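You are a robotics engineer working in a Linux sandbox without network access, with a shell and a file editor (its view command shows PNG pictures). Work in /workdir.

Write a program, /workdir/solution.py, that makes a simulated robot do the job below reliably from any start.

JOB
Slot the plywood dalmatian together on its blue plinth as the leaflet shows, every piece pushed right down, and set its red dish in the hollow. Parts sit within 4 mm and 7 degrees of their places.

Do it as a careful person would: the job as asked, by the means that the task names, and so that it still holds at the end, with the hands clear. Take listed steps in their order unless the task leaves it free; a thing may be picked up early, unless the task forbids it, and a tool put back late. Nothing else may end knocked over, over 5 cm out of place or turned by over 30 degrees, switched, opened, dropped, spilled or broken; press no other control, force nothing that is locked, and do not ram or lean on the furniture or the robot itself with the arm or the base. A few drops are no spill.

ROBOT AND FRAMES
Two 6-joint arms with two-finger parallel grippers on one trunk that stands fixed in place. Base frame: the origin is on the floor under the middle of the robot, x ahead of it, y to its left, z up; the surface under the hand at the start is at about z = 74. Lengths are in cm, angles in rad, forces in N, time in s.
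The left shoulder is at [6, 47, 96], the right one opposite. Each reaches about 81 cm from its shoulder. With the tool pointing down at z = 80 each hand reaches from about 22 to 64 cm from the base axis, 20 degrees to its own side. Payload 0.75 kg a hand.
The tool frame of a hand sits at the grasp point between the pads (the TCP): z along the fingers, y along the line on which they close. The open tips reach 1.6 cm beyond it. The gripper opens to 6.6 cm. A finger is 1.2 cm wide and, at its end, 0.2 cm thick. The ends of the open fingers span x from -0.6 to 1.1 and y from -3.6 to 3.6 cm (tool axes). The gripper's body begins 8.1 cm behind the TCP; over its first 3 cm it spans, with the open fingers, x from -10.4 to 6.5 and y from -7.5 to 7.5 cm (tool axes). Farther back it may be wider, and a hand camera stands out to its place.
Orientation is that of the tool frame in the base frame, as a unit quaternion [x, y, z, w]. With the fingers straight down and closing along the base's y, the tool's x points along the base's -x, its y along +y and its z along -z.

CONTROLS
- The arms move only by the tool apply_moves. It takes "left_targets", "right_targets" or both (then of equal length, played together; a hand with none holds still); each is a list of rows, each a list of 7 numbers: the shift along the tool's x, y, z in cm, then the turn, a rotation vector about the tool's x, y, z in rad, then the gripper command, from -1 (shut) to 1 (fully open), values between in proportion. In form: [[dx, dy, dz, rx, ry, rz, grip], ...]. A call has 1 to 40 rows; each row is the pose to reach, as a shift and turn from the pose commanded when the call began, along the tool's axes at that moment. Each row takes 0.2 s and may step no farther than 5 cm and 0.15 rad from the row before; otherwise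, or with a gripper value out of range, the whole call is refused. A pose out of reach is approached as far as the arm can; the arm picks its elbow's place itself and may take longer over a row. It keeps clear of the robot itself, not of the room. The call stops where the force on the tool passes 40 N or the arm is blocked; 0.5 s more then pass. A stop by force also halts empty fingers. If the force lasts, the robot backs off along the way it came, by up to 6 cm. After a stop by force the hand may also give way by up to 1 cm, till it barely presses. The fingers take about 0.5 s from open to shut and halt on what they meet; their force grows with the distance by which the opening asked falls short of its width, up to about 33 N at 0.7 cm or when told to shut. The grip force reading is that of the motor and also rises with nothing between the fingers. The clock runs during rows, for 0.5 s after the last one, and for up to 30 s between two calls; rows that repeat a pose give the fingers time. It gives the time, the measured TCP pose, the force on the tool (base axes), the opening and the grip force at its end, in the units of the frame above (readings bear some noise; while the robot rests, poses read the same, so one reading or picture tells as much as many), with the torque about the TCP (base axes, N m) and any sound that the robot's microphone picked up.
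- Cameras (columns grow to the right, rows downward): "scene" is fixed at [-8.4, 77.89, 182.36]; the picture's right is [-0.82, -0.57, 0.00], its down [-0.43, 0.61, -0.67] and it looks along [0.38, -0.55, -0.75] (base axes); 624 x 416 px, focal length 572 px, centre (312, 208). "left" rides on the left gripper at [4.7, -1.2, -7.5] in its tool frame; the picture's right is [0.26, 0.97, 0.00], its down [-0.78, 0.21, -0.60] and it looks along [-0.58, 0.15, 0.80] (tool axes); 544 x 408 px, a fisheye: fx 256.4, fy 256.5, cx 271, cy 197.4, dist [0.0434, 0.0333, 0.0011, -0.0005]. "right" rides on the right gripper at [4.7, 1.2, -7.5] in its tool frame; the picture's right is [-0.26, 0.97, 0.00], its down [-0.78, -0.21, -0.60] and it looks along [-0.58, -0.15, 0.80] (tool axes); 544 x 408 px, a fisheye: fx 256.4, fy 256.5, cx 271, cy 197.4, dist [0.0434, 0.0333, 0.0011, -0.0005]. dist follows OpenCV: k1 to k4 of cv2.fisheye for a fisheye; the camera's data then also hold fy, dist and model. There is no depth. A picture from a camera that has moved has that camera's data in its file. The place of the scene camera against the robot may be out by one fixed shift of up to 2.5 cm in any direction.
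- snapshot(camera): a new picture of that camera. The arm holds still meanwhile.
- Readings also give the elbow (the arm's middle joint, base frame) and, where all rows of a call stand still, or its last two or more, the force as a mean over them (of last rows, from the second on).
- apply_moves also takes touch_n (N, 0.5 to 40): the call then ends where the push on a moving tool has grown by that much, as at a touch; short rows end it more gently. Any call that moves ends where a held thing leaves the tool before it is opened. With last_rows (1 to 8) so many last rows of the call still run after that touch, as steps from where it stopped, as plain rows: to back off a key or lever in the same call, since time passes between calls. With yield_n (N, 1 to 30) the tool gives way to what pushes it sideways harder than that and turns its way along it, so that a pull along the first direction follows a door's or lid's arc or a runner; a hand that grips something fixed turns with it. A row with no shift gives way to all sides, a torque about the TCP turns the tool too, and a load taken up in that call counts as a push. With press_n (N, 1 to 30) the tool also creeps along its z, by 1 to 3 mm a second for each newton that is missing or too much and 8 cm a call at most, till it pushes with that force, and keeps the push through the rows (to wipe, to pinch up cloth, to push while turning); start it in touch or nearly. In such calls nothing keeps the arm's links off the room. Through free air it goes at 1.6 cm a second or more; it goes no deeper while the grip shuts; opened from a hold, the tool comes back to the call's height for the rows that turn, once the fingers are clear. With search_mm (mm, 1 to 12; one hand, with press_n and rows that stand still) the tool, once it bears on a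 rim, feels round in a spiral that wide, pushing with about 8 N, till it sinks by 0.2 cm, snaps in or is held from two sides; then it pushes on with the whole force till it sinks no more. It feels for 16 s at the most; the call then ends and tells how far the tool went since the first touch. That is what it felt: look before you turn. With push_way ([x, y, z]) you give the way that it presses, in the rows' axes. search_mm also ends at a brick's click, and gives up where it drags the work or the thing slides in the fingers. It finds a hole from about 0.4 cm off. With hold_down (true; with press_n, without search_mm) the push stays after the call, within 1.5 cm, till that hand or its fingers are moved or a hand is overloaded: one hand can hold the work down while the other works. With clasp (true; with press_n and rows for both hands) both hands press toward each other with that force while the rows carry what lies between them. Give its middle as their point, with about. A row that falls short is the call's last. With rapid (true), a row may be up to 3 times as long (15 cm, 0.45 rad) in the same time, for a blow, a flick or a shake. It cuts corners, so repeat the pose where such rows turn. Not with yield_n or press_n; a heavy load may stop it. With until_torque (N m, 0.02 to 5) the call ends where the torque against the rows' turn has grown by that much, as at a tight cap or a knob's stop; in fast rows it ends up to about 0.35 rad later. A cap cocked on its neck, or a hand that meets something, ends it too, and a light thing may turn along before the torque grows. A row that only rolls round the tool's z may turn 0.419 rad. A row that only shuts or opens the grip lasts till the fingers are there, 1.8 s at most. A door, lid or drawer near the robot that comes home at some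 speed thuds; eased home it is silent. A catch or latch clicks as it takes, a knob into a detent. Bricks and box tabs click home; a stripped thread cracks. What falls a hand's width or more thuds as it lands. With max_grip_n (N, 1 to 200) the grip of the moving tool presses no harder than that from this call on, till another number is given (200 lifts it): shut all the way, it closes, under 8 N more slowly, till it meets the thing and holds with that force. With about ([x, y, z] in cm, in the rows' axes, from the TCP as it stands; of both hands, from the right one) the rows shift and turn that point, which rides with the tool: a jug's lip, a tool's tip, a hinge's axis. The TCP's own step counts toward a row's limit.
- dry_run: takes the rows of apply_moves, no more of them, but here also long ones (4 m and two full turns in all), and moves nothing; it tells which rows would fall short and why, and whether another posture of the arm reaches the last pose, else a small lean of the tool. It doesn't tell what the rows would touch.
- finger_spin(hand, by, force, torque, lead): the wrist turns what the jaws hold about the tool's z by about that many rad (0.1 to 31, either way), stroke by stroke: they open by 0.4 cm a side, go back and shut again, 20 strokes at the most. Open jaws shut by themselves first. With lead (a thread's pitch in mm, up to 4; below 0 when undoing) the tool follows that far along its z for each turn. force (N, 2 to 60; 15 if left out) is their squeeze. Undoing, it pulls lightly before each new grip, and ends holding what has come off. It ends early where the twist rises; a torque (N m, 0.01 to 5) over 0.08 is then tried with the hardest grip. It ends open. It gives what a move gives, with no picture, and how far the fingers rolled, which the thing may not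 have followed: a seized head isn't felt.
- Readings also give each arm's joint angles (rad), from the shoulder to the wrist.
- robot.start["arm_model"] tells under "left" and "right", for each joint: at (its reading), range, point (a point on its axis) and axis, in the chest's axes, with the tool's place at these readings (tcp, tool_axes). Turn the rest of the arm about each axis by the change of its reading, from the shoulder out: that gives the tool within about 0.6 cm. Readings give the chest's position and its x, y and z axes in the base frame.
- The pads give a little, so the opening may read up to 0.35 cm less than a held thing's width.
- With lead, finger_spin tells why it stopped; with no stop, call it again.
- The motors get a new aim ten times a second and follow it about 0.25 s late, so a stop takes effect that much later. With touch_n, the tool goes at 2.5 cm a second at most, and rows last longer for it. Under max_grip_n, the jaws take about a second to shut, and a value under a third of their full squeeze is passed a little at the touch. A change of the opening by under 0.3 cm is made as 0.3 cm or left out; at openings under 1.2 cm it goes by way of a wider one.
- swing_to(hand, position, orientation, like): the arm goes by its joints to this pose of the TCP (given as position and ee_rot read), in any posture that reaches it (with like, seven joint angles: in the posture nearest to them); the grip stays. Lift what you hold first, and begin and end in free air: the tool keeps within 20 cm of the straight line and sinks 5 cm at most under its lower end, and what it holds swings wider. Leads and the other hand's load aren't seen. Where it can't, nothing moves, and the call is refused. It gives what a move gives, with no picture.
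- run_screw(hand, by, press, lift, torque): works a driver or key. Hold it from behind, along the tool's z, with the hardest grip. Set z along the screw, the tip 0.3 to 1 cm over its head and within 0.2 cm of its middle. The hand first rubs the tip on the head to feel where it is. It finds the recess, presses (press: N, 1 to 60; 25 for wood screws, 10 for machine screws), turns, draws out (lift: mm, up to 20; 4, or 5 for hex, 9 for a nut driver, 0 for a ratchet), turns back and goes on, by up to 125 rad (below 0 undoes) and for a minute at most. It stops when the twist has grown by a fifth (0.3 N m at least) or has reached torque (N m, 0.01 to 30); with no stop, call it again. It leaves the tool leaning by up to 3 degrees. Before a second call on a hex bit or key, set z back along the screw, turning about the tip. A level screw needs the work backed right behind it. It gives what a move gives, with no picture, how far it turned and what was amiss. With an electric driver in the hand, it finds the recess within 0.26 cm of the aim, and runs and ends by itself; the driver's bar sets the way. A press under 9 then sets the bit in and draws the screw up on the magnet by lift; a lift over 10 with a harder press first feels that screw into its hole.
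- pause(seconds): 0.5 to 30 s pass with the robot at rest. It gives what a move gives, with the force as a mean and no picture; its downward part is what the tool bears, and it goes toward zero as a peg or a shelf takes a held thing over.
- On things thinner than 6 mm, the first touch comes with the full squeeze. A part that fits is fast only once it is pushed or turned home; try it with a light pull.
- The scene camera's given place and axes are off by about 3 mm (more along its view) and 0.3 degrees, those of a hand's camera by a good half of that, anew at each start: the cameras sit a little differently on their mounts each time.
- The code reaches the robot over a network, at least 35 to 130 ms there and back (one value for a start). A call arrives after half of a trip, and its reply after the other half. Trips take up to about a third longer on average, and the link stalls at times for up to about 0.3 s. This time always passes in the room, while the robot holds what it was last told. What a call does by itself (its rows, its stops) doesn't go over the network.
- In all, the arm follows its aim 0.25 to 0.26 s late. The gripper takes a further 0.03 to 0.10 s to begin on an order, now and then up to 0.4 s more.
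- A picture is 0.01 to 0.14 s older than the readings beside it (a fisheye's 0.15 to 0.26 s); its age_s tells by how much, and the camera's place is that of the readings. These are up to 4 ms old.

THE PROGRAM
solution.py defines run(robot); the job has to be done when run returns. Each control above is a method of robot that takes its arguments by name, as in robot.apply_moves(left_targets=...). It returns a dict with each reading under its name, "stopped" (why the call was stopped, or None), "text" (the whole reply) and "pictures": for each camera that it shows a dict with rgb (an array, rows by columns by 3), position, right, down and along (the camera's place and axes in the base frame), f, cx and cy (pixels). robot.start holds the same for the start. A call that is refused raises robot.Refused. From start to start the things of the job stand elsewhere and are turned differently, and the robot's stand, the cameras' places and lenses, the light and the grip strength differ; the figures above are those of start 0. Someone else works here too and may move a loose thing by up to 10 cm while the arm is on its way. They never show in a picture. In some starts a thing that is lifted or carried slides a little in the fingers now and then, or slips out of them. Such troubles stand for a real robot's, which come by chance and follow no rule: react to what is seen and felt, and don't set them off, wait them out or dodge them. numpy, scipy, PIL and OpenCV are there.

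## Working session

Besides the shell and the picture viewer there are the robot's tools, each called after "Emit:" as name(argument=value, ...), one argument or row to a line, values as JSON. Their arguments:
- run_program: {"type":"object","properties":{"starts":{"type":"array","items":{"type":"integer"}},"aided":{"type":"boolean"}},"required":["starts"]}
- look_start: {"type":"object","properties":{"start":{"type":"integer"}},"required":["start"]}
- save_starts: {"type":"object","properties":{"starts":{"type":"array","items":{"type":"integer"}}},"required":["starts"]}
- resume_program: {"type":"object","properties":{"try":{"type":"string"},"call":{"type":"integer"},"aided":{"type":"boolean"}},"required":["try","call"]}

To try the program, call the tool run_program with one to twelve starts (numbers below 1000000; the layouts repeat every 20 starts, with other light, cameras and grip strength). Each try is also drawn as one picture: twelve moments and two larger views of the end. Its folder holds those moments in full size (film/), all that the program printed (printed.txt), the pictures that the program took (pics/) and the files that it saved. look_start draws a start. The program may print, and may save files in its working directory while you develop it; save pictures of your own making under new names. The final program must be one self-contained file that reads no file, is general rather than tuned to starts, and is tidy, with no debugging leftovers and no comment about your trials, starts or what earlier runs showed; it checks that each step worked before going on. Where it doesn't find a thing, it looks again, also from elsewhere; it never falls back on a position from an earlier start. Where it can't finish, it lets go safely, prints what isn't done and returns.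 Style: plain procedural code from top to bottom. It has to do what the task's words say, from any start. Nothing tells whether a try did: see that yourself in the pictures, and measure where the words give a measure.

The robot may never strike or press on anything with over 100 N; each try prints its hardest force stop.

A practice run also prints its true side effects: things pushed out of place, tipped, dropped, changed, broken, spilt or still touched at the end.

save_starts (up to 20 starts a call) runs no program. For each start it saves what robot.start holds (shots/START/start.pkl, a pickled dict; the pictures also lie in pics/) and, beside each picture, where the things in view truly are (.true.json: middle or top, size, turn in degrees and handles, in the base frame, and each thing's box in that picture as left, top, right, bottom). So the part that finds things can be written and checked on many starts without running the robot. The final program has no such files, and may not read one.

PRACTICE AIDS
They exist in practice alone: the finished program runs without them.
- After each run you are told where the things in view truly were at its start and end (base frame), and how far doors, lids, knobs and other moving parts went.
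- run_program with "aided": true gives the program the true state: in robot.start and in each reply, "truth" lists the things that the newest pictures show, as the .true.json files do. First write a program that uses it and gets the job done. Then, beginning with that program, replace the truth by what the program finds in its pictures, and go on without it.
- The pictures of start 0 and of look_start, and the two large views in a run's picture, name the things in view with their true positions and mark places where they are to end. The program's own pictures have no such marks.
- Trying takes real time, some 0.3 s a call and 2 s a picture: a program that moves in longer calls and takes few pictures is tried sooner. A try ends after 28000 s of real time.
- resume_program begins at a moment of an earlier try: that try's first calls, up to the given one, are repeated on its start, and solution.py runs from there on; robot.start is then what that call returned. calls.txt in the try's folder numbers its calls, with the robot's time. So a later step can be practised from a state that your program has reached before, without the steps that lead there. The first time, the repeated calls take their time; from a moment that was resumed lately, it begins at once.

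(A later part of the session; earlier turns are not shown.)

```bash
cd /workdir && cat dev/p5_world.py dev/p6_plan.py
```

```text
# ---------------------------------------------------------------- where things are

# One Kalman filter holds each arm's joint and tool offsets and each board's x, y and yaw.
BLOCK = {'left': np.arange(0, 12), 'right': np.arange(12, 24), 'plinth': np.arange(24, 27),
         'left rack': np.arange(27, 30), 'right rack': np.arange(30, 33)}
BOARDS = ('plinth', 'left rack', 'right rack')
ARM_SIGMA = np.r_[0.02, 0.025, 0.035, 0.05, 0.05, 0.04, spread(0.4, 0.6)]
BODY_SWAY = np.r_[0.15, 0.04, 0.02, np.radians([0.3, 0.1, 0.2])]
MODEL_NOISE = spread(0.07, 0.15)


def start_world():
    WORLD.update(x=np.zeros(33), P=np.diag(np.r_[ARM_SIGMA, ARM_SIGMA, np.ones(9)] ** 2), known=set(),
                 front=0.0, back=np.inf, hand=None)
    PLAN.clear()
    PIECES.update({name: {'on': rack, 'pose': racked(rack, name), 'done': False, 'amiss': False, 'allowed': 0.6,
                          'tries': 0} for rack in RACKS for name in RACKS[rack]})
    for hand in HANDS:
        q = joints_for(hand, leaning((40, -15 * SENSE[hand], 85), 180, 0))
        update_world(lambda x: (true_tool(hand, q, x) - chain(hand, q)[0])[:3, 3], BLOCK[hand], np.eye(3) * 0.7 ** 2)


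def true_tool(hand, q, x=None):
    offsets = (WORLD['x'] if x is None else x)[BLOCK[hand]]
    return chain(hand, q + offsets[:6])[0] @ nudge(offsets[6:])


def tool_now(hand):
    """The tool's true pose, including what the last picture showed beyond the model."""
    return true_tool(hand, ARMS[hand]['q']) @ ARMS[hand]['residue']


def joints_to(hand, T):
    """The joint readings at which the tool truly has this pose."""
    offsets = WORLD['x'][BLOCK[hand]]
    return joints_for(hand, T @ inv(nudge(offsets[6:]) @ ARMS[hand]['residue'])) - offsets[:6]


def flat_pose(board, place):
    """The pose of a board that lies on the table at this place (x, y, yaw), or at these places."""
    x, y, yaw = np.moveaxis(place, -1, 0)
    T = np.zeros(x.shape + (4, 4)) + pose((0, 0, TABLE_Z + SHAPES[kind_of(board)]['high'][2]))
    T[..., 0, 3], T[..., 1, 3] = x, y
    T[..., 0, 0], T[..., 1, 1], T[..., 1, 0], T[..., 0, 1] = np.cos(yaw), np.cos(yaw), np.sin(yaw), -np.sin(yaw)
    return T


def board_pose(board, x=None):
    return flat_pose(board, (WORLD['x'] if x is None else x)[BLOCK[board]])


def pose_of(name):
    if name in BOARDS:
        return board_pose(name)
    on = PIECES[name]['on']
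    return (tool_now(on) if on in HANDS else board_pose(on)) @ PIECES[name]['pose']


def pieces_on(holder):
    return [name for name, piece in PIECES.items() if piece['on'] == holder]


def things(boards=BOARDS, hands=()):
    """The names of these boards and of the pieces on them and in these hands."""
    return ([name for board in boards if board in WORLD['known'] for name in [board] + pieces_on(board)]
            + [name for hand in hands for name in pieces_on(hand)])


def bodies_of(names):
    return [(SHAPES[kind_of(name)], pose_of(name)) for name in names]


def slopes(function, x, columns):
    J = np.zeros((len(function(x)), len(x)))
    J[:, columns] = np.array([function(x + 1e-5 * np.eye(len(x))[k]) - function(x) for k in columns]).T / 1e-5
    return J


def update_world(error, columns, noise):
    """An iterated Kalman update toward error(x) = 0."""
    prior, P = WORLD['x'], WORLD['P']
    x = prior
    for _ in range(3):
        J = slopes(error, x, columns)
        S = J @ P @ J.T + noise
        news = -error(x) - J @ (prior - x)
        gain = P @ J.T @ np.linalg.inv(S)
        x, before = prior + gain @ news, x
        if np.abs(x - before).max() < 2e-3:
            break
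    WORLD.update(x=x, P=P - gain @ S @ gain.T)


def loosen(board, cm, degrees, at=None):
    """Adds doubt to a board's pose, and sets it if it is given."""
    k = BLOCK[board]
    WORLD['P'][k, k] += np.array([cm, cm, np.radians(degrees)]) ** 2
    if at is not None:
        WORLD['x'][k] = at


def take_view(robot, hand):
    arm = ARMS[hand]
    picture = robot.snapshot(camera=hand)['pictures'][hand]
    if 'mount' not in arm:
        arm['mount'] = inv(arm['read']) @ camera_pose(picture)
    return dict(make_view(picture, arm['mount'], arm['opening']), hand=hand, q=arm['q'])


def camera_now(hand):
    return tool_now(hand) @ ARMS[hand]['mount']


def share_found(result, members, least=25):
    return result['hits'][members].sum() / max(result['count'][members].sum(), least)


def register(view, board, slack=None, camera=None):
    """Fits a board with its pieces to a view and learns from it. Gives the fit, or None if they aren't there.

    slack: for some pieces, how far each may be off its pose on the board. One piece may be missing altogether.
    """
    hand, names = view['hand'], things(hands=[view['hand']])
    wanted = [names.index(name) for name in things([board])]
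    columns = np.r_[BLOCK[hand], BLOCK[board]]

    def tool_on_board(x):
        return inv(board_pose(board, x)) @ true_tool(hand, view['q'], x)

    expected = tool_on_board(WORLD['x'])
    J = slopes(lambda x: gap(expected, tool_on_board(x)), WORLD['x'], columns)
    sigma = 1.5 * np.sqrt(np.diag(J @ WORLD['P'] @ J.T)) + spread(0.2, 0.6)
    dog = [names.index(name) for name in pieces_on(board) if board == 'plinth' and STEPS[name][2]]
    loose = [(board_pose(board) @ pose((0, 0, 9)), dog, BODY_SWAY)] if dog else []
    loose += [(pose_of(name) @ joint_frame(name), [names.index(name)], play) for name, play in (slack or {}).items()]
    fits = []
    for search, wider in [(False, 1)] * int(camera is not None or sigma[:3].max() < 0.5) + [(True, 1), (True, 1.6)]:
        result = fit(view, camera_now(hand) if camera is None else camera, sigma * wider, bodies_of(names), wanted,
                     loose, search)
        fits.append((2 * result['hits'].sum() - result['count'].sum() - 15 * wider, result))
        if share_found(result, wanted) > 0.7:
            break
    result = max(fits, key=lambda item: item[0])[1]
    worst = max(wanted[1:], key=lambda k: result['count'][k] - 2 * result['hits'][k], default=None)
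    if max(share_found(result, wanted, 50), share_found(result, [k for k in wanted if k != worst], 100)) < 0.58:
        return None
    seen = inv(board_pose(board)) @ result['camera'] @ inv(ARMS[hand]['mount'])
    result.update(names=names, board=board_pose(board))
    update_world(lambda x: gap(seen, tool_on_board(x)), columns, result['doubt'][:6, :6] + np.diag(MODEL_NOISE ** 2))
    ARMS[hand]['residue'] = inv(tool_on_board(WORLD['x'])) @ seen
    return result


# ---------------------------------------------------------------- finding the boards

MAP_X, MAP_Y = np.arange(5, 90, 0.5), np.arange(-70, 70, 0.5)


def colour_masks(rgb):
    """Blue, wood and mat pixels, after taking out the colour cast that the mat shows."""
    log = np.log(cv2.GaussianBlur(rgb.astype(np.float32), (0, 0), 1.2) + 8)
    warm, cool = log[..., 0] - log[..., 1], log[..., 2] - log[..., 1]
    mat = (warm < -0.17) & (cool < 0.08)
    if mat.sum() > 3000:
        warm = warm - np.clip(np.median(warm[mat]) + 0.4, -0.1, 0.1)
        cool = cool - np.clip(np.median(cool[mat]) + 0.15, -0.1, 0.1)
    return {'plinth': (cool - warm > 0.4) & (cool > 0.13), 'rack': (warm > 0.1) & (warm < 0.6) & (cool < -0.22),
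            'mat': (warm < -0.2) & (cool < 0.05)}


def map_points(z):
    return np.stack(np.meshgrid(MAP_X, MAP_Y, z, indexing='ij'), -1)[:, :, 0]


def from_above(view, camera, image, z):
    """An image of the view laid on the level z; not a number where the view doesn't show it."""
    pixels = to_pixels(view['picture'], apply(inv(camera), map_points(z)))
    return np.where(read_at(view['free'].astype(np.float32), pixels) > 0.9,
                    read_at(image.astype(np.float32), pixels), np.nan)


def likely_places(view, board):
    """Poses (x, y, yaw) of the board at the patch of its colour and size, each way round."""
    kind = kind_of(board)
    masks = colour_masks(view['picture']['rgb'])
    other = masks['mat'] | masks['rack' if kind == 'plinth' else 'plinth']
    evidence = from_above(view, camera_now(view['hand']), masks[kind] * 1.2 - other * 0.8 - 0.2, TABLE_Z + 2)
    evidence = np.nan_to_num(evidence).astype(np.float32)
    if kind == 'rack':
        evidence[:, MAP_Y * SENSE[board.split()[0]] > 12] = 0
    half = SHAPES[kind]['high'][:2]
    offsets = np.stack(np.mgrid[-42:43, -42:43], -1) * 0.5
    best = (0.35 * 16 * half.prod(), None)
    for yaw in np.arange(0, 180, 3):
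        beyond = (np.abs(offsets @ turn('z', yaw)[:2, :2]) - half).max(-1)
        score = (cv2.filter2D(evidence, -1, (beyond < 0).astype(np.float32))
                 - cv2.filter2D(np.maximum(evidence, 0), -1, ((beyond > 0.8) & (beyond < 3)).astype(np.float32)))
        i, j = np.unravel_index(score.argmax(), score.shape)
        best = max(best, (score[i, j], (MAP_X[i], MAP_Y[j], yaw)), key=lambda item: item[0])
    if best[1] is None:
        return []
    x, y, yaw = best[1]
    return [np.array([x, y, np.radians(yaw + extra)]) for extra in np.arange(0, 360, 180 if kind == 'plinth' else 90)]


def detect(view, board):
    """Looks for a board anywhere in the view. Tells whether it was found beyond doubt."""
    camera, tries = camera_now(view['hand']), []
    for place in likely_places(view, board):
        T = flat_pose(board, place)
        pixels = to_pixels(view['picture'], apply(inv(camera) @ T, OUTER_POINTS[kind_of(board)]))
        if read_at(view['free'].astype(np.float32), pixels[None]).mean() < 0.8:
            return False
        bodies = [(SHAPES[kind_of(board)], T)]
        bodies += [(SHAPES[kind_of(name)], T @ PIECES[name]['pose']) for name in pieces_on(board)]
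        result = fit(dict(view, pivot=inv(camera) @ T), camera, spread(1.2, 3.5), bodies, range(len(bodies)))
        as_before = board in WORLD['known'] and np.cos(place[2] - WORLD['x'][BLOCK[board]][2]) > 0.75
        tries.append((2 * result['hits'].sum() - result['count'].sum() + 25 * as_before, place, result))
    tries.sort(key=lambda item: -item[0])
    if not tries:
        return False
    score, place, result = tries[0]
    if score < max(50, tries[1][0] + 20) or np.trace(result['doubt'][:3, :3]) > 0.7 ** 2:
        return False
    before = WORLD['x'].copy(), WORLD['P'].copy(), set(WORLD['known'])
    loosen(board, 5, 12, place)
    WORLD['known'].add(board)
    if register(view, board, camera=result['camera']) is None:
        WORLD['x'], WORLD['P'], WORLD['known'] = before
        return False
    return True


def find_table_ends(views):
    """The table's front edge and the leaflet's foot are where the mat between the racks begins and ends."""
    middle = np.mean([board_pose(rack)[:2, 3] for rack in RACKS], 0)
    lane = np.abs(MAP_Y - middle[1]) < 12
    points = map_points(TABLE_Z)[:, lane]
    seen, mat = np.zeros((2, len(MAP_X)))
    for view in views:
        camera = true_tool(view['hand'], view['q']) @ ARMS[view['hand']]['mount']
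        laid = from_above(view, camera, colour_masks(view['picture']['rgb'])['mat'], TABLE_Z)[:, lane]
        hidden = cast(camera[:3, 3], unit(points - camera[:3, 3]).reshape(-1, 3), bodies_of(things()))[2] >= 0
        laid[hidden.reshape(laid.shape)] = np.nan
        seen, mat = seen + np.isfinite(laid).sum(1), mat + np.nansum(laid, 1)
    score = np.r_[0, np.cumsum(2 * mat / (seen + 5) - 0.9 * seen / (seen + 5) - 0.1)]
    k = np.searchsorted(MAP_X, middle[0])
    WORLD['front'], WORLD['back'] = MAP_X[score[:k].argmin()], MAP_X[k + score[k:].argmax() - 1]


# ---------------------------------------------------------------- reach and room

JOINT_RANGE = np.array([(-3, 3), (-1.7, 1.19), (0, 2.8), (-2.8, 2.8), (0.25, 2.15), (-2.9, 2.9)])
HAND_BOXES = [((2.8, -3.5, -11), (7.0, 3.5, -6.8)), ((-10.4, -7.5, -11.1), (6.5, 7.5, -8.1)),
              ((-5, -5, -25), (5, 5, -11))]
FINGER_BOXES = [((-0.25, -0.55, 0.9), (1.05, 0.55, 1.7)), ((-0.7, -1, -0.3), (1.35, 1, 0.9)),
                ((-1.3, -1.55, -1.7), (1.7, 1.55, -0.3)), ((-1.8, -2.1, -3.2), (2.1, 2.1, -1.7)),
                ((-2.8, -3.6, -8.1), (2.8, 3.6, -3.2))]
FOREARM_RADIUS = 4.5
OUT_OF_REACH = 300
CORNERS = np.array([(x, y, z) for x in (0, 1) for y in (0, 1) for z in (0, 1)])


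def raised(T, cm):
    return pose((0, 0, cm)) @ T


def spare_reach(hand, T):
    """How much farther the arm could stretch at this pose, or these poses; negative if a joint can't do it."""
    q = joints_to(hand, T)
    spare = spare_room(hand, T @ inv(nudge(WORLD['x'][BLOCK[hand]][6:])))
    return np.where(((q > JOINT_RANGE[:, 0]) & (q < JOINT_RANGE[:, 1])).all(-1), spare, np.minimum(spare, 0) - 5)


def outer_points(kind):
    shape = SHAPES[kind]
    if kind in ('plinth', 'rack'):
        u, v = np.meshgrid(*np.linspace(shape['low'], shape['high'], 16).T[:2])
        return np.c_[u.ravel(), v.ravel(), np.full(u.size, shape['high'][2])]
    line = along_outline(shape['outline'], 0.8)[0]
    return np.c_[line, np.full(len(line), 1.2 if kind == 'dish' else 0)]


OUTER_POINTS = {kind: outer_points(kind) for kind in SHAPES}


def cloud_of(placed):
    """Points on these (name, pose) pairs."""
    return np.concatenate([apply(T, OUTER_POINTS[kind_of(name)]) for name, T in placed] + [[(0, 0, -999)]])


def cloud_now():
    return cloud_of([(name, pose_of(name)) for name in things()])


def finger_boxes(opening):
    return [(np.add(low, (0, -opening / 2, 0)), np.add(high, (0, opening / 2, 0))) for low, high in FINGER_BOXES]


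def distance(T, boxes, cloud):
    """The least distance from these boxes, given in the frame T, to the points."""
    low, high = np.array(boxes, float).transpose(1, 0, 2)
    points = apply(inv(T), cloud)[:, None]
    beyond = np.maximum(low - points, points - high)
    return (np.linalg.norm(np.maximum(beyond, 0), axis=2) + np.minimum(beyond.max(2), 0)).min()


def off_leaflet(points):
    return 0.9 * (WORLD['back'] - points[..., 0]) + 0.43 * (points[..., 2] - TABLE_Z)


def room(T, boxes, cloud):
    """The least distance from these boxes, given in the frame T, to the points, the table and the leaflet."""
    corners = apply(T, np.concatenate([low + CORNERS * np.subtract(high, low) for low, high in boxes]))
    return min(distance(T, boxes, cloud), corners[:, 2].min() - TABLE_Z, off_leaflet(corners).min())


def arm_room(hand, T, cloud, boxes=()):
    """The room round the forearm, the hand's body and these further boxes, were the tool at T."""
    elbow, wrist = chain(hand, joints_for(hand, T))[1][2:4]
    along = np.clip((cloud - elbow) @ (wrist - elbow) / FOREARM ** 2, 0, 1)
    forearm = np.linalg.norm(cloud - elbow - along[:, None] * (wrist - elbow), axis=1).min() - FOREARM_RADIUS
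    return min(forearm, room(T, HAND_BOXES + list(boxes), cloud))


def room_now(hand, T, cloud):
    """The room round the arm and what it holds, were the tool at T."""
    least = arm_room(hand, T, cloud, finger_boxes(max(ARMS[hand]['opening'], ARMS[hand]['grip'])))
    for name in pieces_on(hand):
        shape = SHAPES[kind_of(name)]
        least = min(least, room(T @ PIECES[name]['pose'], [(shape['low'], shape['high'])], cloud))
    return least


def shadowed(cloud):
    """The points and others straight below them: what a hand that comes from above has to keep clear of."""
    return np.concatenate([cloud - (0, 0, depth) for depth in np.arange(0, 22, 2)])


def within_reach(hand, T):
    """The pose, drawn level toward the shoulder as far as the arm needs."""
    T = T.copy()
    for _ in range(60):
        if spare_stretch(hand, T) > 0.7:
            break
        T[:2, 3] -= 0.5 * unit(wrist_of(hand, T)[:2])
    return T


def leaned_in(hand, T):
    """The pose, leaned about the fingertips toward the shoulder by the few degrees that the arm may need."""
    tip = pose(apply(T, FINGERTIP))
    for _ in range(6):
        if min(spare_reach(hand, T), spare_reach(hand, raised(T, 4))) > 0.8:
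            break
        axis = np.cross(unit(wrist_of(hand, T) * (1, 1, 0)), (0, 0, 1))
        T = tip @ nudge(np.r_[0, 0, 0, np.radians(axis)]) @ inv(tip) @ T
    return T


def clear_above(hand, T, cm):
    """The lowest pose, at least this far above T, that the arm reaches with room round the hand."""
    cloud = cloud_now()
    for height in cm + np.arange(12):
        above = within_reach(hand, raised(T, height))
        if arm_room(hand, above, cloud, finger_boxes(ARMS[hand]['grip'])) > -0.3:
            break
    return above


def straight(hand, A, B, step=2.0):
    """Joint readings along the straight line from one true pose of the tool to another."""
    d = gap(A, B)
    n = int(max(np.linalg.norm(d[:3]) / step, np.linalg.norm(d[3:]) / 0.1)) + 1
    return [joints_to(hand, A @ nudge(d * k / n)) for k in range(1, n + 1)]


def go(robot, hand, T, step=2.0, **options):
    return follow(robot, hand, straight(hand, tool_now(hand), T, step), **options)


def travel(robot, hand, goal):
    """Goes up, across and down to the goal, as low as keeps the hand and its load clear of things."""
    start, cloud = tool_now(hand), cloud_now()
    ends = [(T[:2, 3], room_now(hand, T, cloud)) for T in (start, goal)]
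    best = (np.inf, None)
    for height in max(start[2, 3], goal[2, 3]) + np.array([0, 2, 4, 7, 10, 14, 18]):
        A, B = (within_reach(hand, raised(T, height - T[2, 3])) for T in (start, goal))
        a, b = joints_to(hand, A), joints_to(hand, B)
        n = int(max(np.abs(b - a)[:3].max() / 0.06, np.abs(b - a).max() / 0.11)) + 1
        path = straight(hand, start, A) + list(np.linspace(a, b, n + 1)[1:]) + straight(hand, B, goal)
        lack = 0
        for q in path + list(np.add(path[1:], path[:-1]) / 2):
            T = true_tool(hand, q)
            wanted = min([2.5] + [there - 0.3 + 0.6 * np.linalg.norm(T[:2, 3] - at) for at, there in ends])
            lack += max(wanted - room_now(hand, T, cloud), 0) ** 2
        best = min(best, (lack, path), key=lambda item: item[0])
        if lack < 0.05:
            break
    if best[0] > 1: DEBUG('TIGHT', hand, best[0], [round(float(e[1]), 1) for e in ends], len(LOG))
    arrived = follow(robot, hand, best[1])
    if arrived and np.linalg.norm(gap(goal, tool_now(hand))[:3]) > 1.2:
        go(robot, hand, goal)
    return np.linalg.norm(gap(goal, tool_now(hand))[:3]) < 1.5


def glide(robot, hand, T, points, hop=0.0, **options):
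    """A short slow move that brings these points of the tool where they are with the tool at T.

    A slight turn is left as it is. With a hop the tool comes from that far above, so that its joints go on
    without turning back when it is lowered next.
    """
    now, pivot = tool_now(hand), pose(np.mean(points, 0))
    d = gap(now @ pivot, T @ pivot)
    allowed = 0.015 / np.ptp(points, axis=0).max(initial=2)
    d[3:] *= np.clip(1 - allowed / max(np.linalg.norm(d[3:]), 1e-9), 0, 1)
    T = now @ pivot @ nudge(d) @ inv(pivot)
    path = straight(hand, now, raised(T, hop), 0.6 if hop else 0.25)
    return follow(robot, hand, path + (straight(hand, raised(T, hop), T, 0.25) if hop else []), **options)


def settle(robot, hand, T, points, tolerance, tries=4, **options):
    """Corrects until these points of the tool are within the tolerance of where they are with the tool at T."""
    for attempt in range(tries):
        miss = apply(T, points) - apply(tool_now(hand), points)
        if np.abs(miss * (1, 1, 0.4)).max() < tolerance * (1 + attempt / tries):
            return
        glide(robot, hand, T, points, **options)


# ---------------------------------------------------------------- choosing grips

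def grips_for(name):
    """Poses of the tool in the piece's own axes, each with its tilt."""
    if name == 'dish':
        tools = [(leaning((0, 0, 0.3), bearing, tilt), tilt) for bearing in range(0, 360, 20) for tilt in (10, 20, 30)]
    else:
        grips = GRIPS[kind_of(name)]
        grips = grips if name in LENGTHWISE else grips + [(-u, v, -way) for u, v, way in grips]
        tools = [(pose(rotation=UPRIGHT.T) @ leaning((u, 0, v), 90 - 90 * way, tilt), tilt)
                 for u, v, way in grips for tilt in range(5, 55, 5)]
    return [(T @ pose(-FINGERTIP), tilt) for T, tilt in tools]


def lift_clear(name, grip):
    """How far above its grip the hand has to be for the fingertips to clear the piece."""
    top = 1.2 if name == 'dish' else SHAPES[kind_of(name)]['high'][1]
    tip = apply(grip, FINGERTIP)[2 if name == 'dish' else 1]
    return top - tip + 1.0


def ways_to_place(name):
    """The grips that suit both the rack and the dog so far, each with the piece's seat on the plinth."""
    hand, order = hand_for(name), list(STEPS)
    earlier = order[:order.index(name)]
    rack = PIECES[name]['on']
    on_rack = cloud_of([(other, pose_of(other)) for other in things([rack]) if other not in earlier + [name]])
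    on_dog = cloud_of([(other, seated(other)) for other in earlier] + [('plinth', np.eye(4))])
    boxes = HAND_BOXES + FINGER_BOXES[3:]
    ways = []
    for grip, tilt in grips_for(name):
        T = pose_of(name) @ grip
        reach = min(spare_reach(hand, T), spare_reach(hand, raised(T, lift_clear(name, grip))))
        free = min(room(T, boxes, on_rack), distance(T, HAND_BOXES, cloud_of([(name, pose_of(name))])))
        for way in range(0, 360, 20) if name == 'dish' else (1,) if name in LENGTHWISE else (1, -1):
            seat = seated(name, way)
            if free > 0.5 and reach > -1.5 and distance(seat @ grip, boxes, on_dog) > 0.5:
                ways.append({'grip': grip, 'seat': seat, 'tilt': tilt, 'reach': max(reach, 1 + reach / 3)})
    return ways


def strain(name, way, plinth, spare=spare_reach):
    """How hard a way of placing the piece is for the arm, with the plinth at this pose or these poses."""
    reach = way['reach']
    for height in (0, JOINTS[kind_of(name)][1][0] + 1.2):
        reach = np.minimum(reach, spare(hand_for(name), plinth @ raised(way['seat'] @ way['grip'], height)))
    return (12 * np.exp(-np.maximum(reach, 0) / 2) + (OUT_OF_REACH - 20 * np.minimum(reach, 0)) * (reach < 0.5)
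            + abs(way['tilt'] - 25) / 10 + 0.1 * abs(way['grip'][0, 3]))


def best_way(name):
    """The grip and seat that the arm reaches with most ease and room, or None."""
    hand, plinth, best = hand_for(name), board_pose('plinth'), (OUT_OF_REACH, None)
    racks, dog = (cloud_of([(other, pose_of(other)) for other in things(boards) if other != name])
                  for boards in (RACKS, ['plinth']))
    for cost, way in sorted(((strain(name, way, plinth), way) for way in ways_to_place(name)), key=lambda item: item[0]):
        if cost > best[0]:
            break
        free = min(arm_room(hand, plinth @ way['seat'] @ way['grip'], racks),
                   arm_room(hand, pose_of(name) @ way['grip'], shadowed(dog)))
        if free > 0.3:
            best = min(best, (cost + 4 * max(2.5 - free, 0), way), key=lambda item: item[0])
    return best[1]
```

```bash
cd /workdir && cat dev/p7_push.py dev/tlog.py dev/t4.py
```

```text
# ---------------------------------------------------------------- sliding the plinth within reach of both arms

PLACE_LOW, PLACE_STEP, PLACE_COUNT = np.array([14, -20, 0]), np.array([1, 1, np.pi / 36]), (54, 52, 72)
SPACE_LOW, SPACE_COUNT = np.array([-15, -55, TABLE_Z]), (120, 125, 30)
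HEADINGS = 24
OVERHANG = 4.5
PUSH_HEIGHT = 1.5
STAND_OFF = 1.0
NOWHERE = (150, 0, 0)
RACK_BLOCKS = np.concatenate([BLOCK[rack] for rack in RACKS])

# Where the shut fingertips may push on the plinth's sides: u, v and the outward bearing.
CONTACTS = ([(u, 6.5 * s, 90 * s) for u in (-13.3, -10, -7, -4.5, -2, 0, 2, 4.5, 7, 10, 13.3) for s in (1, -1)]
            + [(15 * s, v, 90 - 90 * s) for v in (-5.2, -2.6, 0, 2.6, 5.2) for s in (1, -1)])


def stance_for(out, along, roll=0):
    """The shut tool against a side that faces +x, its wrist leaning outward and along the side by these slopes."""
    T = leaning((0, 0, 0), bearing_of((out, along)), np.degrees(np.arctan(np.hypot(out, along))))
    T = T @ pose(rotation=turn('z', roll)) @ pose(-FINGERTIP)
    hull = apply(T, np.r_[FINGER_HULLS[0], FINGER_HULLS[0] * (1, -1, 1)])
    points = np.linspace(hull[:, None], hull[None], 50).reshape(-1, 3)
    return pose((-points[points[:, 2] < 2.8 - PUSH_HEIGHT, 0].min(), 0, 0)) @ T


GOOD_STANCES = ([stance_for(out, s * along) for out, along in [(0.45, 0), (0.45, 0.5), (0.25, 0), (0.25, 0.3), (0.75, 0),
                                                                (0.25, 0.8), (0.8, 0.6)] for s in (1, -1)[:1 + (along > 0)]]
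                + [stance_for(out, 0, roll) for out in (0.45, 0.25) for roll in (60, -60, 110, -110)])
STANCES = GOOD_STANCES + [stance_for(*slopes) for slopes in [(-0.01, 0), (0, 0.5), (0, -0.5), (-0.2, 0), (-0.2, 0.4),
                                                             (-0.2, -0.4), (-0.4, 0), (-0.4, 0.4), (-0.4, -0.4)]]
PUSHERS = [(hand, stance) for stance in STANCES for hand in HANDS]


# The stages of the work: the last piece on the plinth in each, and the cost of a push then.
STAGES = {'dish': 8.0, 'tail': 15.0, 'ears': 60.0}


def stage_before(name):
    order = list(STEPS)
    return 'dish' if name == 'dish' else 'tail' if order.index(name) <= order.index('head') else 'ears'


def contact_pose(contact, off=0.0):
    """The frame of a contact on the plinth's side, x outward."""
    u, v, bearing = contact
    return pose((u, v, PUSH_HEIGHT - 1.4), turn('z', bearing)) @ pose((off, 0, 0))


def slide_of(contact, length):
    """How the plinth moves (u, v, yaw) when it is pushed that far at this contact."""
    u, v, bearing = contact
    force = -turn('z', bearing)[:2, 0]
    angle = length * (0.089 if bearing % 180 else 0.07) * np.tanh((u * force[1] - v * force[0]) / 11)
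    return np.r_[turn('z', np.degrees(angle / 2))[:2, :2] @ force * length * np.sinc(angle / 2 / np.pi), angle]


def shifted(places, slide):
    c, s = np.cos(places[..., 2]), np.sin(places[..., 2])
    return places + np.stack([c * slide[0] - s * slide[1], s * slide[0] + c * slide[1], 0 * c + slide[2]], -1)


def leeway(places):
    """How far the plinth at these places is from the racks, the leaflet, the robot and too much overhang."""
    x, y, yaw = places.T
    (a, b), (p, q) = SHAPES['plinth']['high'][:2], SHAPES['rack']['high'][:2]
    span = a * np.abs(np.cos(yaw)) + b * np.abs(np.sin(yaw))
    least = np.min([WORLD['back'] - x - span, x - WORLD['front'] - np.maximum(span - OVERHANG, 4), x - span - 15.5], 0)
    for rack in RACKS:
        rx, ry, turned = WORLD['x'][BLOCK[rack]]
        c, s = np.abs(np.cos(yaw - turned)), np.abs(np.sin(yaw - turned))
        apart = [np.abs((x - rx) * np.cos(angle) + (y - ry) * np.sin(angle)) - width for angle, width in [
            (yaw, a + p * c + q * s), (yaw + np.pi / 2, b + p * s + q * c),
            (turned, p + a * c + b * s), (turned + np.pi / 2, q + a * s + b * c)]]
        least = np.minimum(least, np.max(apart, 0))
    return least


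def pusher_map():
    """For each outward heading and place of the fingertips, a bit for each pusher that can stand there."""
    space = np.stack(np.indices(SPACE_COUNT), -1) + SPACE_LOW
    free = np.ones(SPACE_COUNT, bool)
    cells = np.round(cloud_of([(name, pose_of(name)) for name in things(RACKS)])[:-1] - SPACE_LOW).astype(int)
    free[tuple(np.clip(cells, 0, np.subtract(SPACE_COUNT, 1)).T)] = False
    clear = np.minimum(ndimage.distance_transform_edt(free), off_leaflet(space))
    nx, ny = SPACE_COUNT[0] - 40, SPACE_COUNT[1] - 40
    tips = space[20:-20, 20:-20, 0] + (0, 0, PUSH_HEIGHT)
    hull = np.concatenate([np.mgrid[[slice(a, b, 1j * (int((b - a) / 3) + 2)) for a, b in zip(*box)]].reshape(3, -1).T
                           for box in HAND_BOXES[:2] + FINGER_BOXES])
    bits = np.zeros((HEADINGS, nx, ny), np.int64)
    for heading in range(HEADINGS):
        for k, stance in enumerate(STANCES):
            T = pose(rotation=turn('z', heading * 360 / HEADINGS)) @ stance
            cells = np.unique(np.round(apply(T, hull) + (20, 20, PUSH_HEIGHT)).astype(int), axis=0)
            roomy = np.min([clear[i:i + nx, j:j + ny, max(z, 0)] for i, j, z in cells], 0) > 1.2
            tools = np.tile(T, (roomy.sum(), 1, 1))
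            tools[:, :3, 3] += tips[roomy]
            for hand in HANDS:
                bits[heading][roomy] |= (spare_reach(hand, tools) > 1.2) * (1 << 2 * k + HANDS.index(hand))
    return bits


def pushers_at(places, contact, off):
    bits = PLAN['bits']
    x, y, yaw = shifted(places, np.r_[contact_pose(contact, off)[:2, 3], np.radians(contact[2])]).T
    i, j = (np.clip(np.round(value - low - 20).astype(int), 0, n - 1)
            for value, low, n in zip((x, y), SPACE_LOW, bits.shape[1:]))
    return bits[np.round(yaw / (2 * np.pi) * HEADINGS).astype(int) % HEADINGS, i, j]


def clear_of_dog(stage):
    """For each contact, a bit for each pusher that comes down to it without touching the dog."""
    built = list(STEPS)[1:list(STEPS).index(stage) + 1]
    dog = shadowed(cloud_of([(name, seated(name)) for name in built])[::2])
    return {contact: sum(3 << 2 * k for k, stance in enumerate(STANCES)
                         if distance(contact_pose(contact) @ stance, HAND_BOXES + FINGER_BOXES, dog) > 1.2)
            for contact in CONTACTS}


CLEAR_OF_DOG = {stage: clear_of_dog(stage) for stage in STAGES}


def strokes_from(places, stage, stride, least_leeway):
    """Every push from these places: the stroke, which places allow it, where it leads, its cost and its pushers."""
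    at_first = leeway(places)
    for contact in CONTACTS:
        pushers = CLEAR_OF_DOG[stage][contact] & pushers_at(places, contact, STAND_OFF)
        k = np.nonzero(pushers)[0]
        pushers, before, cost = pushers[k], at_first[k], np.full(len(k), STAGES[stage])
        for length in np.arange(stride, 12.1, stride):
            after = shifted(places[k], slide_of(contact, length))
            pushers, spare = pushers & pushers_at(after, contact, 0), leeway(after)
            awkward = pushers % 4 ** len(GOOD_STANCES) == 0
            cost = cost + stride * (0.4 + 0.7 * awkward + 1.7 * np.maximum(0.8 + 0.1 * length - spare, 0) ** 2)
            good = (pushers > 0) & (spare > np.minimum(before - 0.1, least_leeway))
            k, pushers, before, cost = k[good], pushers[good], spare[good], cost[good]
            yield (contact, length), k, after[good], cost, pushers


def blend(places):
    """The matrix that interpolates the plan's values to these places. The last value stands for blocked places."""
    at, numbers = (places - PLACE_LOW) / PLACE_STEP, PLAN['numbers']
    low = np.floor(at).astype(int)
    cells = np.array([numbers[np.ravel_multi_index((low + corner).T, PLACE_COUNT, mode=('clip', 'clip', 'wrap'))]
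                      for corner in CORNERS]).T
    weights = np.array([np.abs(1 - corner - (at - low)).prod(1) for corner in CORNERS], np.float32).T * (cells >= 0)
    weights += 1e-5
    weights /= weights.sum(1, keepdims=True)
    return sparse.csr_matrix((weights.ravel(), cells.ravel() % (numbers.max() + 2), 8 * np.arange(len(places) + 1)),
                             (len(places), numbers.max() + 2))


def hardship(name, places):
    plinths, ways = flat_pose('plinth', places), PLAN['ways'][name]
    return 7 * np.min([strain(name, way, plinths, spare_room) for way in ways] + [np.full(len(places), 3e3)], 0)


def plan_pushes(names):
    """For each of these steps and each place of the plinth, the least cost of all pushes and steps from there on."""
    places = np.indices(PLACE_COUNT).reshape(3, -1).T * PLACE_STEP + PLACE_LOW
    free = leeway(places) > 0
    places, numbers = np.r_[places[free], [NOWHERE]], np.where(free, np.cumsum(free) - 1, -1).astype(np.int32)
    PLAN.update(bits=pusher_map(), numbers=numbers, racks=WORLD['x'][RACK_BLOCKS], ways={}, before={}, after={},
                barred=[])
    value, stage = 3 * np.maximum(1 - leeway(places), 0) ** 2, None
    for name in reversed(names):
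        if stage_before(name) != stage:
            stage = stage_before(name)
            edges = [(k, blend(after), cost) for _, k, after, cost, _ in strokes_from(places, stage, 1.5, 0) if len(k)]
        PLAN['ways'][name], PLAN['after'][name] = ways_to_place(name)[::17 if name == 'dish' else 1], value
        value = value + hardship(name, places)
        for _ in range(12):
            previous = value.copy()
            for k, leads, cost in edges:
                value[k] = np.minimum(value[k], cost + leads @ value)
            if (previous - value).max() < 2:
                break
        PLAN['before'][name] = value
    for axis in (1, 2):
        PLAN['bits'] |= np.roll(PLAN['bits'], 1, axis) | np.roll(PLAN['bits'], -1, axis)


def stroke_path(place, stroke, stance):
    """The tool's poses for a push: above its start, at its start, along it, drawn back, and above its end."""
    contact, length = stroke
    steps = round(length + 10 * abs(slide_of(*stroke)[2]))
    plinths = [flat_pose('plinth', shifted(place, slide_of(contact, s))) for s in np.linspace(0, length, steps + 1)]
    first, last = (plinths[k] @ contact_pose(contact, STAND_OFF) @ stance for k in (0, -1))
    return [raised(first, 3.5), first] + [T @ contact_pose(contact) @ stance for T in plinths] + [last, raised(last, 3)]


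def next_push(name, last_hand):
    """The hand, stroke and stance of the best push before this step, or None if the plinth is best left alone."""
    places, value = WORLD['x'][None, BLOCK['plinth']], PLAN['before'][name]
    stay = hardship(name, places) + blend(places) @ PLAN['after'][name]
    options = []
    for stroke, k, after, cost, pushers in strokes_from(places, stage_before(name), 0.75, -0.5):
        if len(k):
            cost = cost + blend(after) @ value
            options += [(cost[0] + 2 * (hand != last_hand) + 0.1 * number, hand, stroke, stance)
                        for number, (hand, stance) in enumerate(PUSHERS) if pushers[0] >> number & 1 and cost < stay]
    racks = cloud_of([(other, pose_of(other)) for other in things(RACKS)])
    dog = cloud_of([(other, pose_of(other)) for other in pieces_on('plinth')])
    for cost, hand, stroke, stance in sorted(options, key=lambda option: option[0]):
        path = stroke_path(places[0], stroke, stance)
        if ((hand, stroke[0]) not in PLAN['barred'] and spare_reach(hand, np.array(path)).min() > 0.5
                and all(arm_room(hand, T, racks, FINGER_BOXES) > 0.4 for T in path)
                and all(arm_room(hand, T, dog) > 0.7 for T in path[:3])):
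            here = blend(places).indices
            value[here] = np.maximum(value[here], cost + 5)
            return hand, stroke, stance
    return None


import pickle, time, traceback
np.set_printoptions(precision=2,suppress=True,linewidth=200)
LOG=[]; OUT=open('debug.txt','w'); LAST={}; FITS=[]
def DEBUG(*a):
    out=[]
    for x in a:
        if isinstance(x,dict) and 'picture' in x: out.append(f'#{len(LOG)-1}')
        elif isinstance(x,dict) and 'hits' in x:
            out.append(f"[{int(x['hits'].sum())}/{int(x['count'].sum())}]")
        elif isinstance(x,np.ndarray) and x.shape==(6,): out.append(str(x*[1,1,1,57.3,57.3,57.3]))
        elif isinstance(x,float): out.append(f'{x:.2f}')
        else: out.append(str(x))
    print(*out,file=OUT,flush=True)
_fit=fit
def fit(view,camera,sigma,bodies,wanted,loose=(),search=True):
    r=_fit(view,camera,sigma,bodies,wanted,loose,search)
    names={id(s):n for n,s in SHAPES.items()}
    FITS.append(dict(i=len(LOG)-1,hand=view.get('hand'),pivot=view['pivot'],mount=ARMS[view['hand']]['mount'],opening=ARMS[view['hand']]['opening'],camera=camera,sigma=sigma,bodies=[(names[id(s)],T) for s,T in bodies],wanted=list(wanted),loose=list(loose),search=search,pixel=r.get('pixel'),hit=r.get('hit'),hits=r['hits'],count=r['count'],out=r['camera']))
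    return r
def FORCE(h): return LAST[h+'_force']
def TRUTH(robot,name=None):
    r=robot.r.snapshot(camera='scene')
    return [(t['name'],t['centre'],t['yaw'],t['tilt']) for t in r.get('truth',[]) if name is None or t['name'].split()[-1] in name]
class Spy:
    def __init__(s,robot): s.r=robot; s.start=robot.start; s.Refused=robot.Refused; LOG.append(('start',dict(robot.start),{})); s.tag=''
    def __getattr__(s,name):
        f=getattr(s.r,name)
        def g(**kw):
            r=f(**kw); LOG.append(('snap '+s.tag if name=='snapshot' else name,dict(r),{h:ARMS[h]['command'].copy() for h in ARMS}))
            if name!='snapshot': LAST.update(r)
            if name=='apply_moves':
                odd=[l for l in r['text'].split('\n') if ': [' not in l and 'width' not in l and 'grasp_force' not in l and 'clock' not in l and 'stops so far' not in l]
                if odd: DEBUG('NOTE',len(LOG)-1,r['stopped'],odd)
            return r
        return g
def run(robot):
    try: main(Spy(robot))
    except Exception: DEBUG(traceback.format_exc())
    finally: pickle.dump(LOG,open('log.pkl','wb')); pickle.dump(FITS,open('fits.pkl','wb'))

CURRENT=[None]
def STEP(name):
    if CURRENT[0]!=name:
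        CURRENT[0]=name
        pickle.dump((ARMS,WORLD,PIECES),open(f'state_{len(LOG)-1}.pkl','wb'))
        DEBUG('#####',name,len(LOG)-1)
main=build
```

```bash
cd /workdir && sed -n 1,300p dev/p8_build.py
```

```text
# ---------------------------------------------------------------- looking

SLOT_PLAY = np.r_[0.1, 0.05, 0.05, np.radians([1.0, 0.5, 0.7])]
SEAT_PLAY = np.r_[0.04, 0.04, 0.04, np.radians([0.8, 1.5, 0.6])]
UNSEATED = np.r_[0.12, 0.4, 0.12, np.radians([1.5, 3, 2])]
TILTED = np.r_[0.12, 0.12, 0.2, np.radians([3, 3, 0.2])]
TRUST = np.array([0.8, 0.5, 0.8, 0.8, 1, 0.6])

# Places from which the left hand overlooks the table, with its swing and tilt; the right hand mirrors them.
VIEWPOINTS = [((38, 32, 104), 0, -10), ((30, 14, 103), -30, 10), ((36, 4, 100), -50, 15), ((40, 14, 102), 10, -5),
              ((30, 36, 108), 10, 10), ((28, 22, 110), -10, 10), ((44, 30, 108), -30, -5), ((30, 8, 108), -20, 0)]


def other_hand(hand):
    return 'right' if hand == 'left' else 'left'


def park(robot, hand):
    T = leaning((24, -38 * SENSE[hand], 104), 180, 0)
    if np.linalg.norm(gap(T, tool_now(hand))[:3]) > 5:
        travel(robot, hand, T)


def take_turn(robot, hand):
    """Gives this hand the table to itself."""
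    park(robot, other_hand(hand))
    WORLD['hand'] = hand


def look_round(robot, hand, viewpoints):
    """Views from one place after another, with the hand and its load above everything on the table."""
    take_turn(robot, hand)
    side, top = -SENSE[hand], cloud_now()[:, 2].max()
    for (x, y, z), swing, tilt in viewpoints:
        T = leaning((x, side * y, z), 180 + side * swing, tilt)
        load = [cloud_of([(name, T @ PIECES[name]['pose'])])[:-1, 2].min() for name in pieces_on(hand)]
        travel(robot, hand, within_reach(hand, raised(T, max(0, top + 3 - min(load + [z - 2])))))
        yield take_view(robot, hand)


def sight(view, board):
    return bool(board in WORLD['known'] and register(view, board)) or detect(view, board)


def find(robot, hand, board):
    """Searches for a board that isn't where it was expected. Tells whether it was found."""
    DEBUG('FIND', board, WORLD['x'][BLOCK[board]] * (1, 1, 57.3))
    loosen(board, 0.5, 2)
    for looker in (hand, other_hand(hand)) if board == 'plinth' else (hand,):
        for view in look_round(robot, looker, VIEWPOINTS[board == 'plinth':]):
            if sight(view, board):
                DEBUG('FOUND', view, WORLD['x'][BLOCK[board]] * (1, 1, 57.3))
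                return True
    return False


def regain(robot, hand, board, rise):
    """Lifts the hand clear and looks for the board from there, then from elsewhere. Tells whether it was found."""
    travel(robot, hand, within_reach(hand, raised(tool_now(hand), rise)))
    return sight(take_view(robot, hand), board) or find(robot, hand, board)


def survey(robot):
    """Finds the plinth, the racks and the table's ends. Tells whether all were found."""
    views = []
    for viewpoints in (VIEWPOINTS[:4], VIEWPOINTS[4:], VIEWPOINTS):
        for hand in HANDS:
            for view in look_round(robot, hand, viewpoints):
                views.append(view)
                for board in (hand + ' rack', 'plinth'):
                    sight(view, board)
        if len(WORLD['known']) == len(BOARDS):
            find_table_ends(views)
            DEBUG('survey', WORLD['x'][24:].reshape(3, 3) * (1, 1, 57.3), WORLD['front'], WORLD['back'])
            return True
    return False


def see_held(view, name):
    """Fits the held piece to the view and keeps its pose in the hand. Tells whether it was found."""
    hand = view['hand']
    names = things(hands=[hand])
    k, tool, best = names.index(name), tool_now(hand), (0.5, None)
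    for slip in (1, 3, 8):
        sigma = np.r_[0.1 * slip, 0.1, 0.1 * slip, np.radians([2 if name == 'dish' else 0.5, 1.5 * slip, 0.5])]
        result = fit(view, camera_now(hand), np.zeros(6), bodies_of(names), [k],
                     [(tool @ pose((0.4, 0, 0.8)), [k], sigma)], search=slip > 1)
        best = max(best, (share_found(result, [k], 12) - 0.01 * slip, result), key=lambda item: item[0])
        if best[0] > 0.72:
            break
    DEBUG('  held', view, best[1] or result, slip, best[0], best[1] and gap(PIECES[name]['pose'], inv(tool) @ best[1]['bodies'][k][1]))
    if best[1] is not None:
        PIECES[name]['pose'] = inv(tool) @ best[1]['bodies'][k][1]
    return best[1] is not None


def off_seat(name, T):
    """Shift and turn of a piece at T from its seat, in its own axes at its joints."""
    return gap(PIECES[name]['seat'] @ joint_frame(name), T @ joint_frame(name))


def keep_pose(name, T, trust):
    """Notes how a piece stands on the plinth, trusting each part of its offset so far. It can't be below its seat."""
    off = off_seat(name, T) * trust
    up = 2 if name == 'dish' else 1
    off[up] = max(off[up], 0)
    PIECES[name]['pose'] = PIECES[name]['seat'] @ joint_frame(name) @ nudge(off) @ inv(joint_frame(name))


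def is_set(name):
    return PIECES[name]['on'] == 'plinth'


def off_goal(name, board, goal):
    """How far each of the piece's joints is from the goal, in the board's axes."""
    return apply(inv(board_pose(board)) @ pose_of(name), joint_points(name)) - apply(goal, joint_points(name))


def misfit(name):
    """How far a piece stands above or beside its seat, as a share of what the job allows."""
    off = off_goal(name, 'plinth', PIECES[name]['seat'])
    off[:, 2] = np.maximum(off[:, 2], 0)
    turned = off_seat(name, PIECES[name]['pose'])[3:5 if name == 'dish' else 6]
    return max(np.linalg.norm(off, axis=1).max() / 0.4, np.linalg.norm(turned) / np.radians(7))


def play_of(name):
    return TILTED if name == 'dish' else UNSEATED if is_set(name) else SLOT_PLAY


def see_board(view, board, watched=(), doubtful=None):
    """Fits a board and the pieces on it and keeps how they stand. Gives the fit or None.

    A piece that doesn't show where it should is searched for by itself, sooner if it is watched.
    The fit also gives, for each piece, its pose on the board and the share of its edges that was found.
    """
    slack = {name: SEAT_PLAY for name in pieces_on(board) if is_set(name)}
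    slack.update({doubtful: play_of(doubtful)} if doubtful else {})
    result = register(view, board, slack)
    if result is None:
        return None
    bodies, result['found'], result['poses'] = result['bodies'], {}, {}
    for name in slack:
        k, trust = result['names'].index(name), 1 if name == doubtful else TRUST
        found, clear = share_found(result, [k], 12), result['count'][k] > 40
        for wider in (1, 3):
            if found < (0.7 if name in watched else 0.45 * clear):
                trial = fit(view, result['camera'], np.zeros(6), bodies, [k],
                            [(bodies[k][1] @ joint_frame(name), [k], play_of(name) * wider)])
                DEBUG('   refit', name, found, wider, share_found(trial, [k], 12), gap(bodies[k][1] @ joint_frame(name), trial['bodies'][k][1] @ joint_frame(name)))
                if share_found(trial, [k], 25) > max(found + 0.05 * (1 + wider), 0.55 + 0.03 * wider):
                    bodies, found, trust = trial['bodies'], share_found(trial, [k], 25), 1
        result['found'][name], result['poses'][name] = found, inv(result['board']) @ bodies[k][1]
        piece = PIECES[name]
        if found > 0.5 and is_set(name):
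            keep_pose(name, result['poses'][name], trust)
            piece['amiss'] = misfit(name) > piece['allowed'] + 0.15
            if piece['amiss'] and piece['done']: DEBUG('  AMISS', name, view, found, off_seat(name, piece['pose']))
        elif found > 0.5:
            piece['pose'] = result['poses'][name]
        elif clear and found < 0.35:
            piece['amiss'] = True
            DEBUG('  AMISS', name, view, found, result['count'][k])
    return result


def inspect(robot, name):
    """Looks at a piece from above its grip and, if it shows badly, from either side. Tells whether it is there."""
    hand, board, grip = hand_for(name), PIECES[name]['on'], PIECES[name]['grip']
    for rise, aside, least in ((0, 0, 0.62), (2, 4, 0.55), (2, -4, 0.55), (0, 0, 0.4)):
        take_turn(robot, hand)
        ARMS[hand]['grip'] = FULL_OPENING if name == 'dish' else 2.4
        T = clear_above(hand, pose_of(name) @ grip @ pose((0, aside, 0)), lift_clear(name, grip) + rise)
        if np.linalg.norm(gap(T, tool_now(hand))[:3]) > 2:
            travel(robot, hand, T)
        view = take_view(robot, hand)
        result = see_board(view, board, [name], name)
        DEBUG('placed' if board == 'plinth' else 'rack', view, result, result and result['found'][name], result and board == 'plinth' and off_seat(name, result['poses'][name]))
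        if result and result['found'][name] > least:
            return True
        if result is None:
            find(robot, hand, board)
    return False


# ---------------------------------------------------------------- pushing the plinth

def plinth_place():
    return WORLD['x'][BLOCK['plinth']].copy()


def push(robot, hand, stroke, stance):
    """Makes one push with the shut fingertips and sees where the plinth went. Tells whether it was seen."""
    take_turn(robot, hand)
    planned, ARMS[hand]['grip'] = plinth_place(), 0
    travel(robot, hand, stroke_path(planned, stroke, stance)[0])
    if not see_board(take_view(robot, hand), 'plinth'):
        if not find(robot, hand, 'plinth'):
            return False
        if np.abs((plinth_place() - planned) * (1, 1, 15)).max() > 1.5:
            return True
        take_turn(robot, hand)
        travel(robot, hand, stroke_path(plinth_place(), stroke, stance)[0])
    before = plinth_place()
    above, start, *along, back, clear = stroke_path(before, stroke, stance)
    if go(robot, hand, start, 1.0):
        settle(robot, hand, start, [FINGERTIP], 0.3, 3)
    if np.linalg.norm(apply(start, FINGERTIP) - apply(tool_now(hand), FINGERTIP)) < 0.9:
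        shove(robot, hand, [joints_to(hand, T) for T in along])
        done = np.argmin([np.linalg.norm(gap(T, tool_now(hand))[:3]) for T in along]) / (len(along) - 1) * stroke[1]
        loosen('plinth', 0.2 + 0.06 * done, 1 + 0.6 * done, shifted(before, slide_of(stroke[0], done)))
    off = pose(back[:3, 3] - along[-1][:3, 3]) @ tool_now(hand)
    follow(robot, hand, [joints_to(hand, T) for T in (tool_now(hand), off, raised(off, 3))], free=False)
    seen = regain(robot, hand, 'plinth', 9)
    moved = np.linalg.norm((plinth_place() - before)[:2]) > 0.3 * stroke[1]
    PLAN['barred'] = [] if moved else PLAN['barred'] + [(hand, stroke[0])]
    DEBUG('PUSH', len(LOG) - 1, hand, stroke, [k for k, s in enumerate(STANCES) if s is stance], before * (1, 1, 57.3), slide_of(*stroke) * (1, 1, 57.3), np.r_[turn('z', -57.3 * before[2])[:2, :2] @ (plinth_place() - before)[:2], 57.3 * (plinth_place() - before)[2]], leeway(plinth_place()[None]))
    return seen


def arrange(robot, name):
    """Pushes the plinth to where this piece and the later ones can be set. Gives the way to set it, or None."""
    names, fresh = list(STEPS)[list(STEPS).index(name):], False
    for _ in range(40):
        if name not in PLAN.get('before', ()) or np.abs(PLAN['racks'] - WORLD['x'][RACK_BLOCKS]).max() > 1.5:
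            plan_pushes(names)
            fresh = True
        chosen = next_push(name, WORLD['hand'])
        if not fresh and (chosen or best_way(name) is None):
            PLAN.clear()
        elif chosen is None:
            break
        elif not push(robot, *chosen):
            return None
    return best_way(name)


# ---------------------------------------------------------------- taking and setting a piece

CATCH_FORCE = 5.5
BONE_DROP = 0.8

# Offsets from the seen place of a slot, to be tried in turn when a piece catches on a rim.
AIMS = 0.11 * np.array([(0, 0), (0, 0), (0, 0), (1, 1), (-1, -1), (1, -1), (-1, 1), (0, 0), (2, 0), (-2, 0), (0, 2), (0, -2)])


def holding(name):
    arm = ARMS[hand_for(name)]
    return arm['grip'] == 0 and arm['opening'] > (3 if name == 'dish' else 0.15)


def clearing(name):
    """An opening that lets go of the piece without touching its neighbours."""
    return 5.8 if name == 'dish' else 1.3 if 'rib' in name else 2.0


def grasp(robot, name):
    """Comes down on the piece and shuts the fingers. Tells whether they hold it."""
    hand, piece, tip = hand_for(name), PIECES[name], pose(FINGERTIP)
    at, grip = pose_of(name), piece['grip'] @ pose((0, -ARMS[hand]['midplane'], 0))
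    T = leaned_in(hand, at @ grip)
    above = within_reach(hand, raised(T, lift_clear(name, grip)))
    if np.linalg.norm(gap(above, tool_now(hand))[:3]) > 2.5:
        travel(robot, hand, above)
    settle(robot, hand, above, [FINGERTIP], 0.45, 2)
    if go(robot, hand, T, 1.0):
        settle(robot, hand, T, [FINGERTIP], 0.15)
    DEBUG('at grip', gap(at @ grip, tool_now(hand)))
    if np.abs(gap(T @ tip, tool_now(hand) @ tip)[:3]).max() < 0.6:
        set_grip(robot, hand, 0, max_grip_n=20 if name == 'dish' else 200)
        loosen(piece['on'], 0.2, 0.6)
        if holding(name):
            # The pads draw the piece to their middle and turn it parallel to them.
            off = gap(at @ grip @ tip, tool_now(hand) @ tip) * (1, 0, 1, 0, 1, 0)
            piece.update(on=hand, pose=inv(grip @ tip @ nudge(off) @ inv(tip)), done=False)
            return True
    DEBUG('NO GRASP', ARMS[hand]['opening'])
    set_grip(robot, hand, clearing(name))
    go(robot, hand, above, 1.0, free=False)
    return False


def pick(robot, name):
    """Lifts the piece out of its slot and sees how it sits in the fingers. Gives how far it slid in them."""
    hand, piece = hand_for(name), PIECES[name]
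    if not grasp(robot, name):
        return 0
    tips = apply(inv(piece['pose']), FINGERTIP)
    go(robot, hand, raised(tool_now(hand), 2.5), 0.6, free=False)
    DEBUG('opening', ARMS[hand]['opening'])
    if holding(name) and see_held(take_view(robot, hand), name) and name != 'dish':
        ARMS[hand]['midplane'] = apply(piece['pose'], apply(piece['grip'], FINGERTIP))[1]
    return np.linalg.norm(apply(inv(piece['pose']), FINGERTIP) - tips)


def tool_for(name, board, goal, height=0.0):
    """The tool's pose that has the held piece this high above the goal, a pose on the board."""
    return raised(board_pose(board) @ goal @ inv(PIECES[name]['pose']), height)
```

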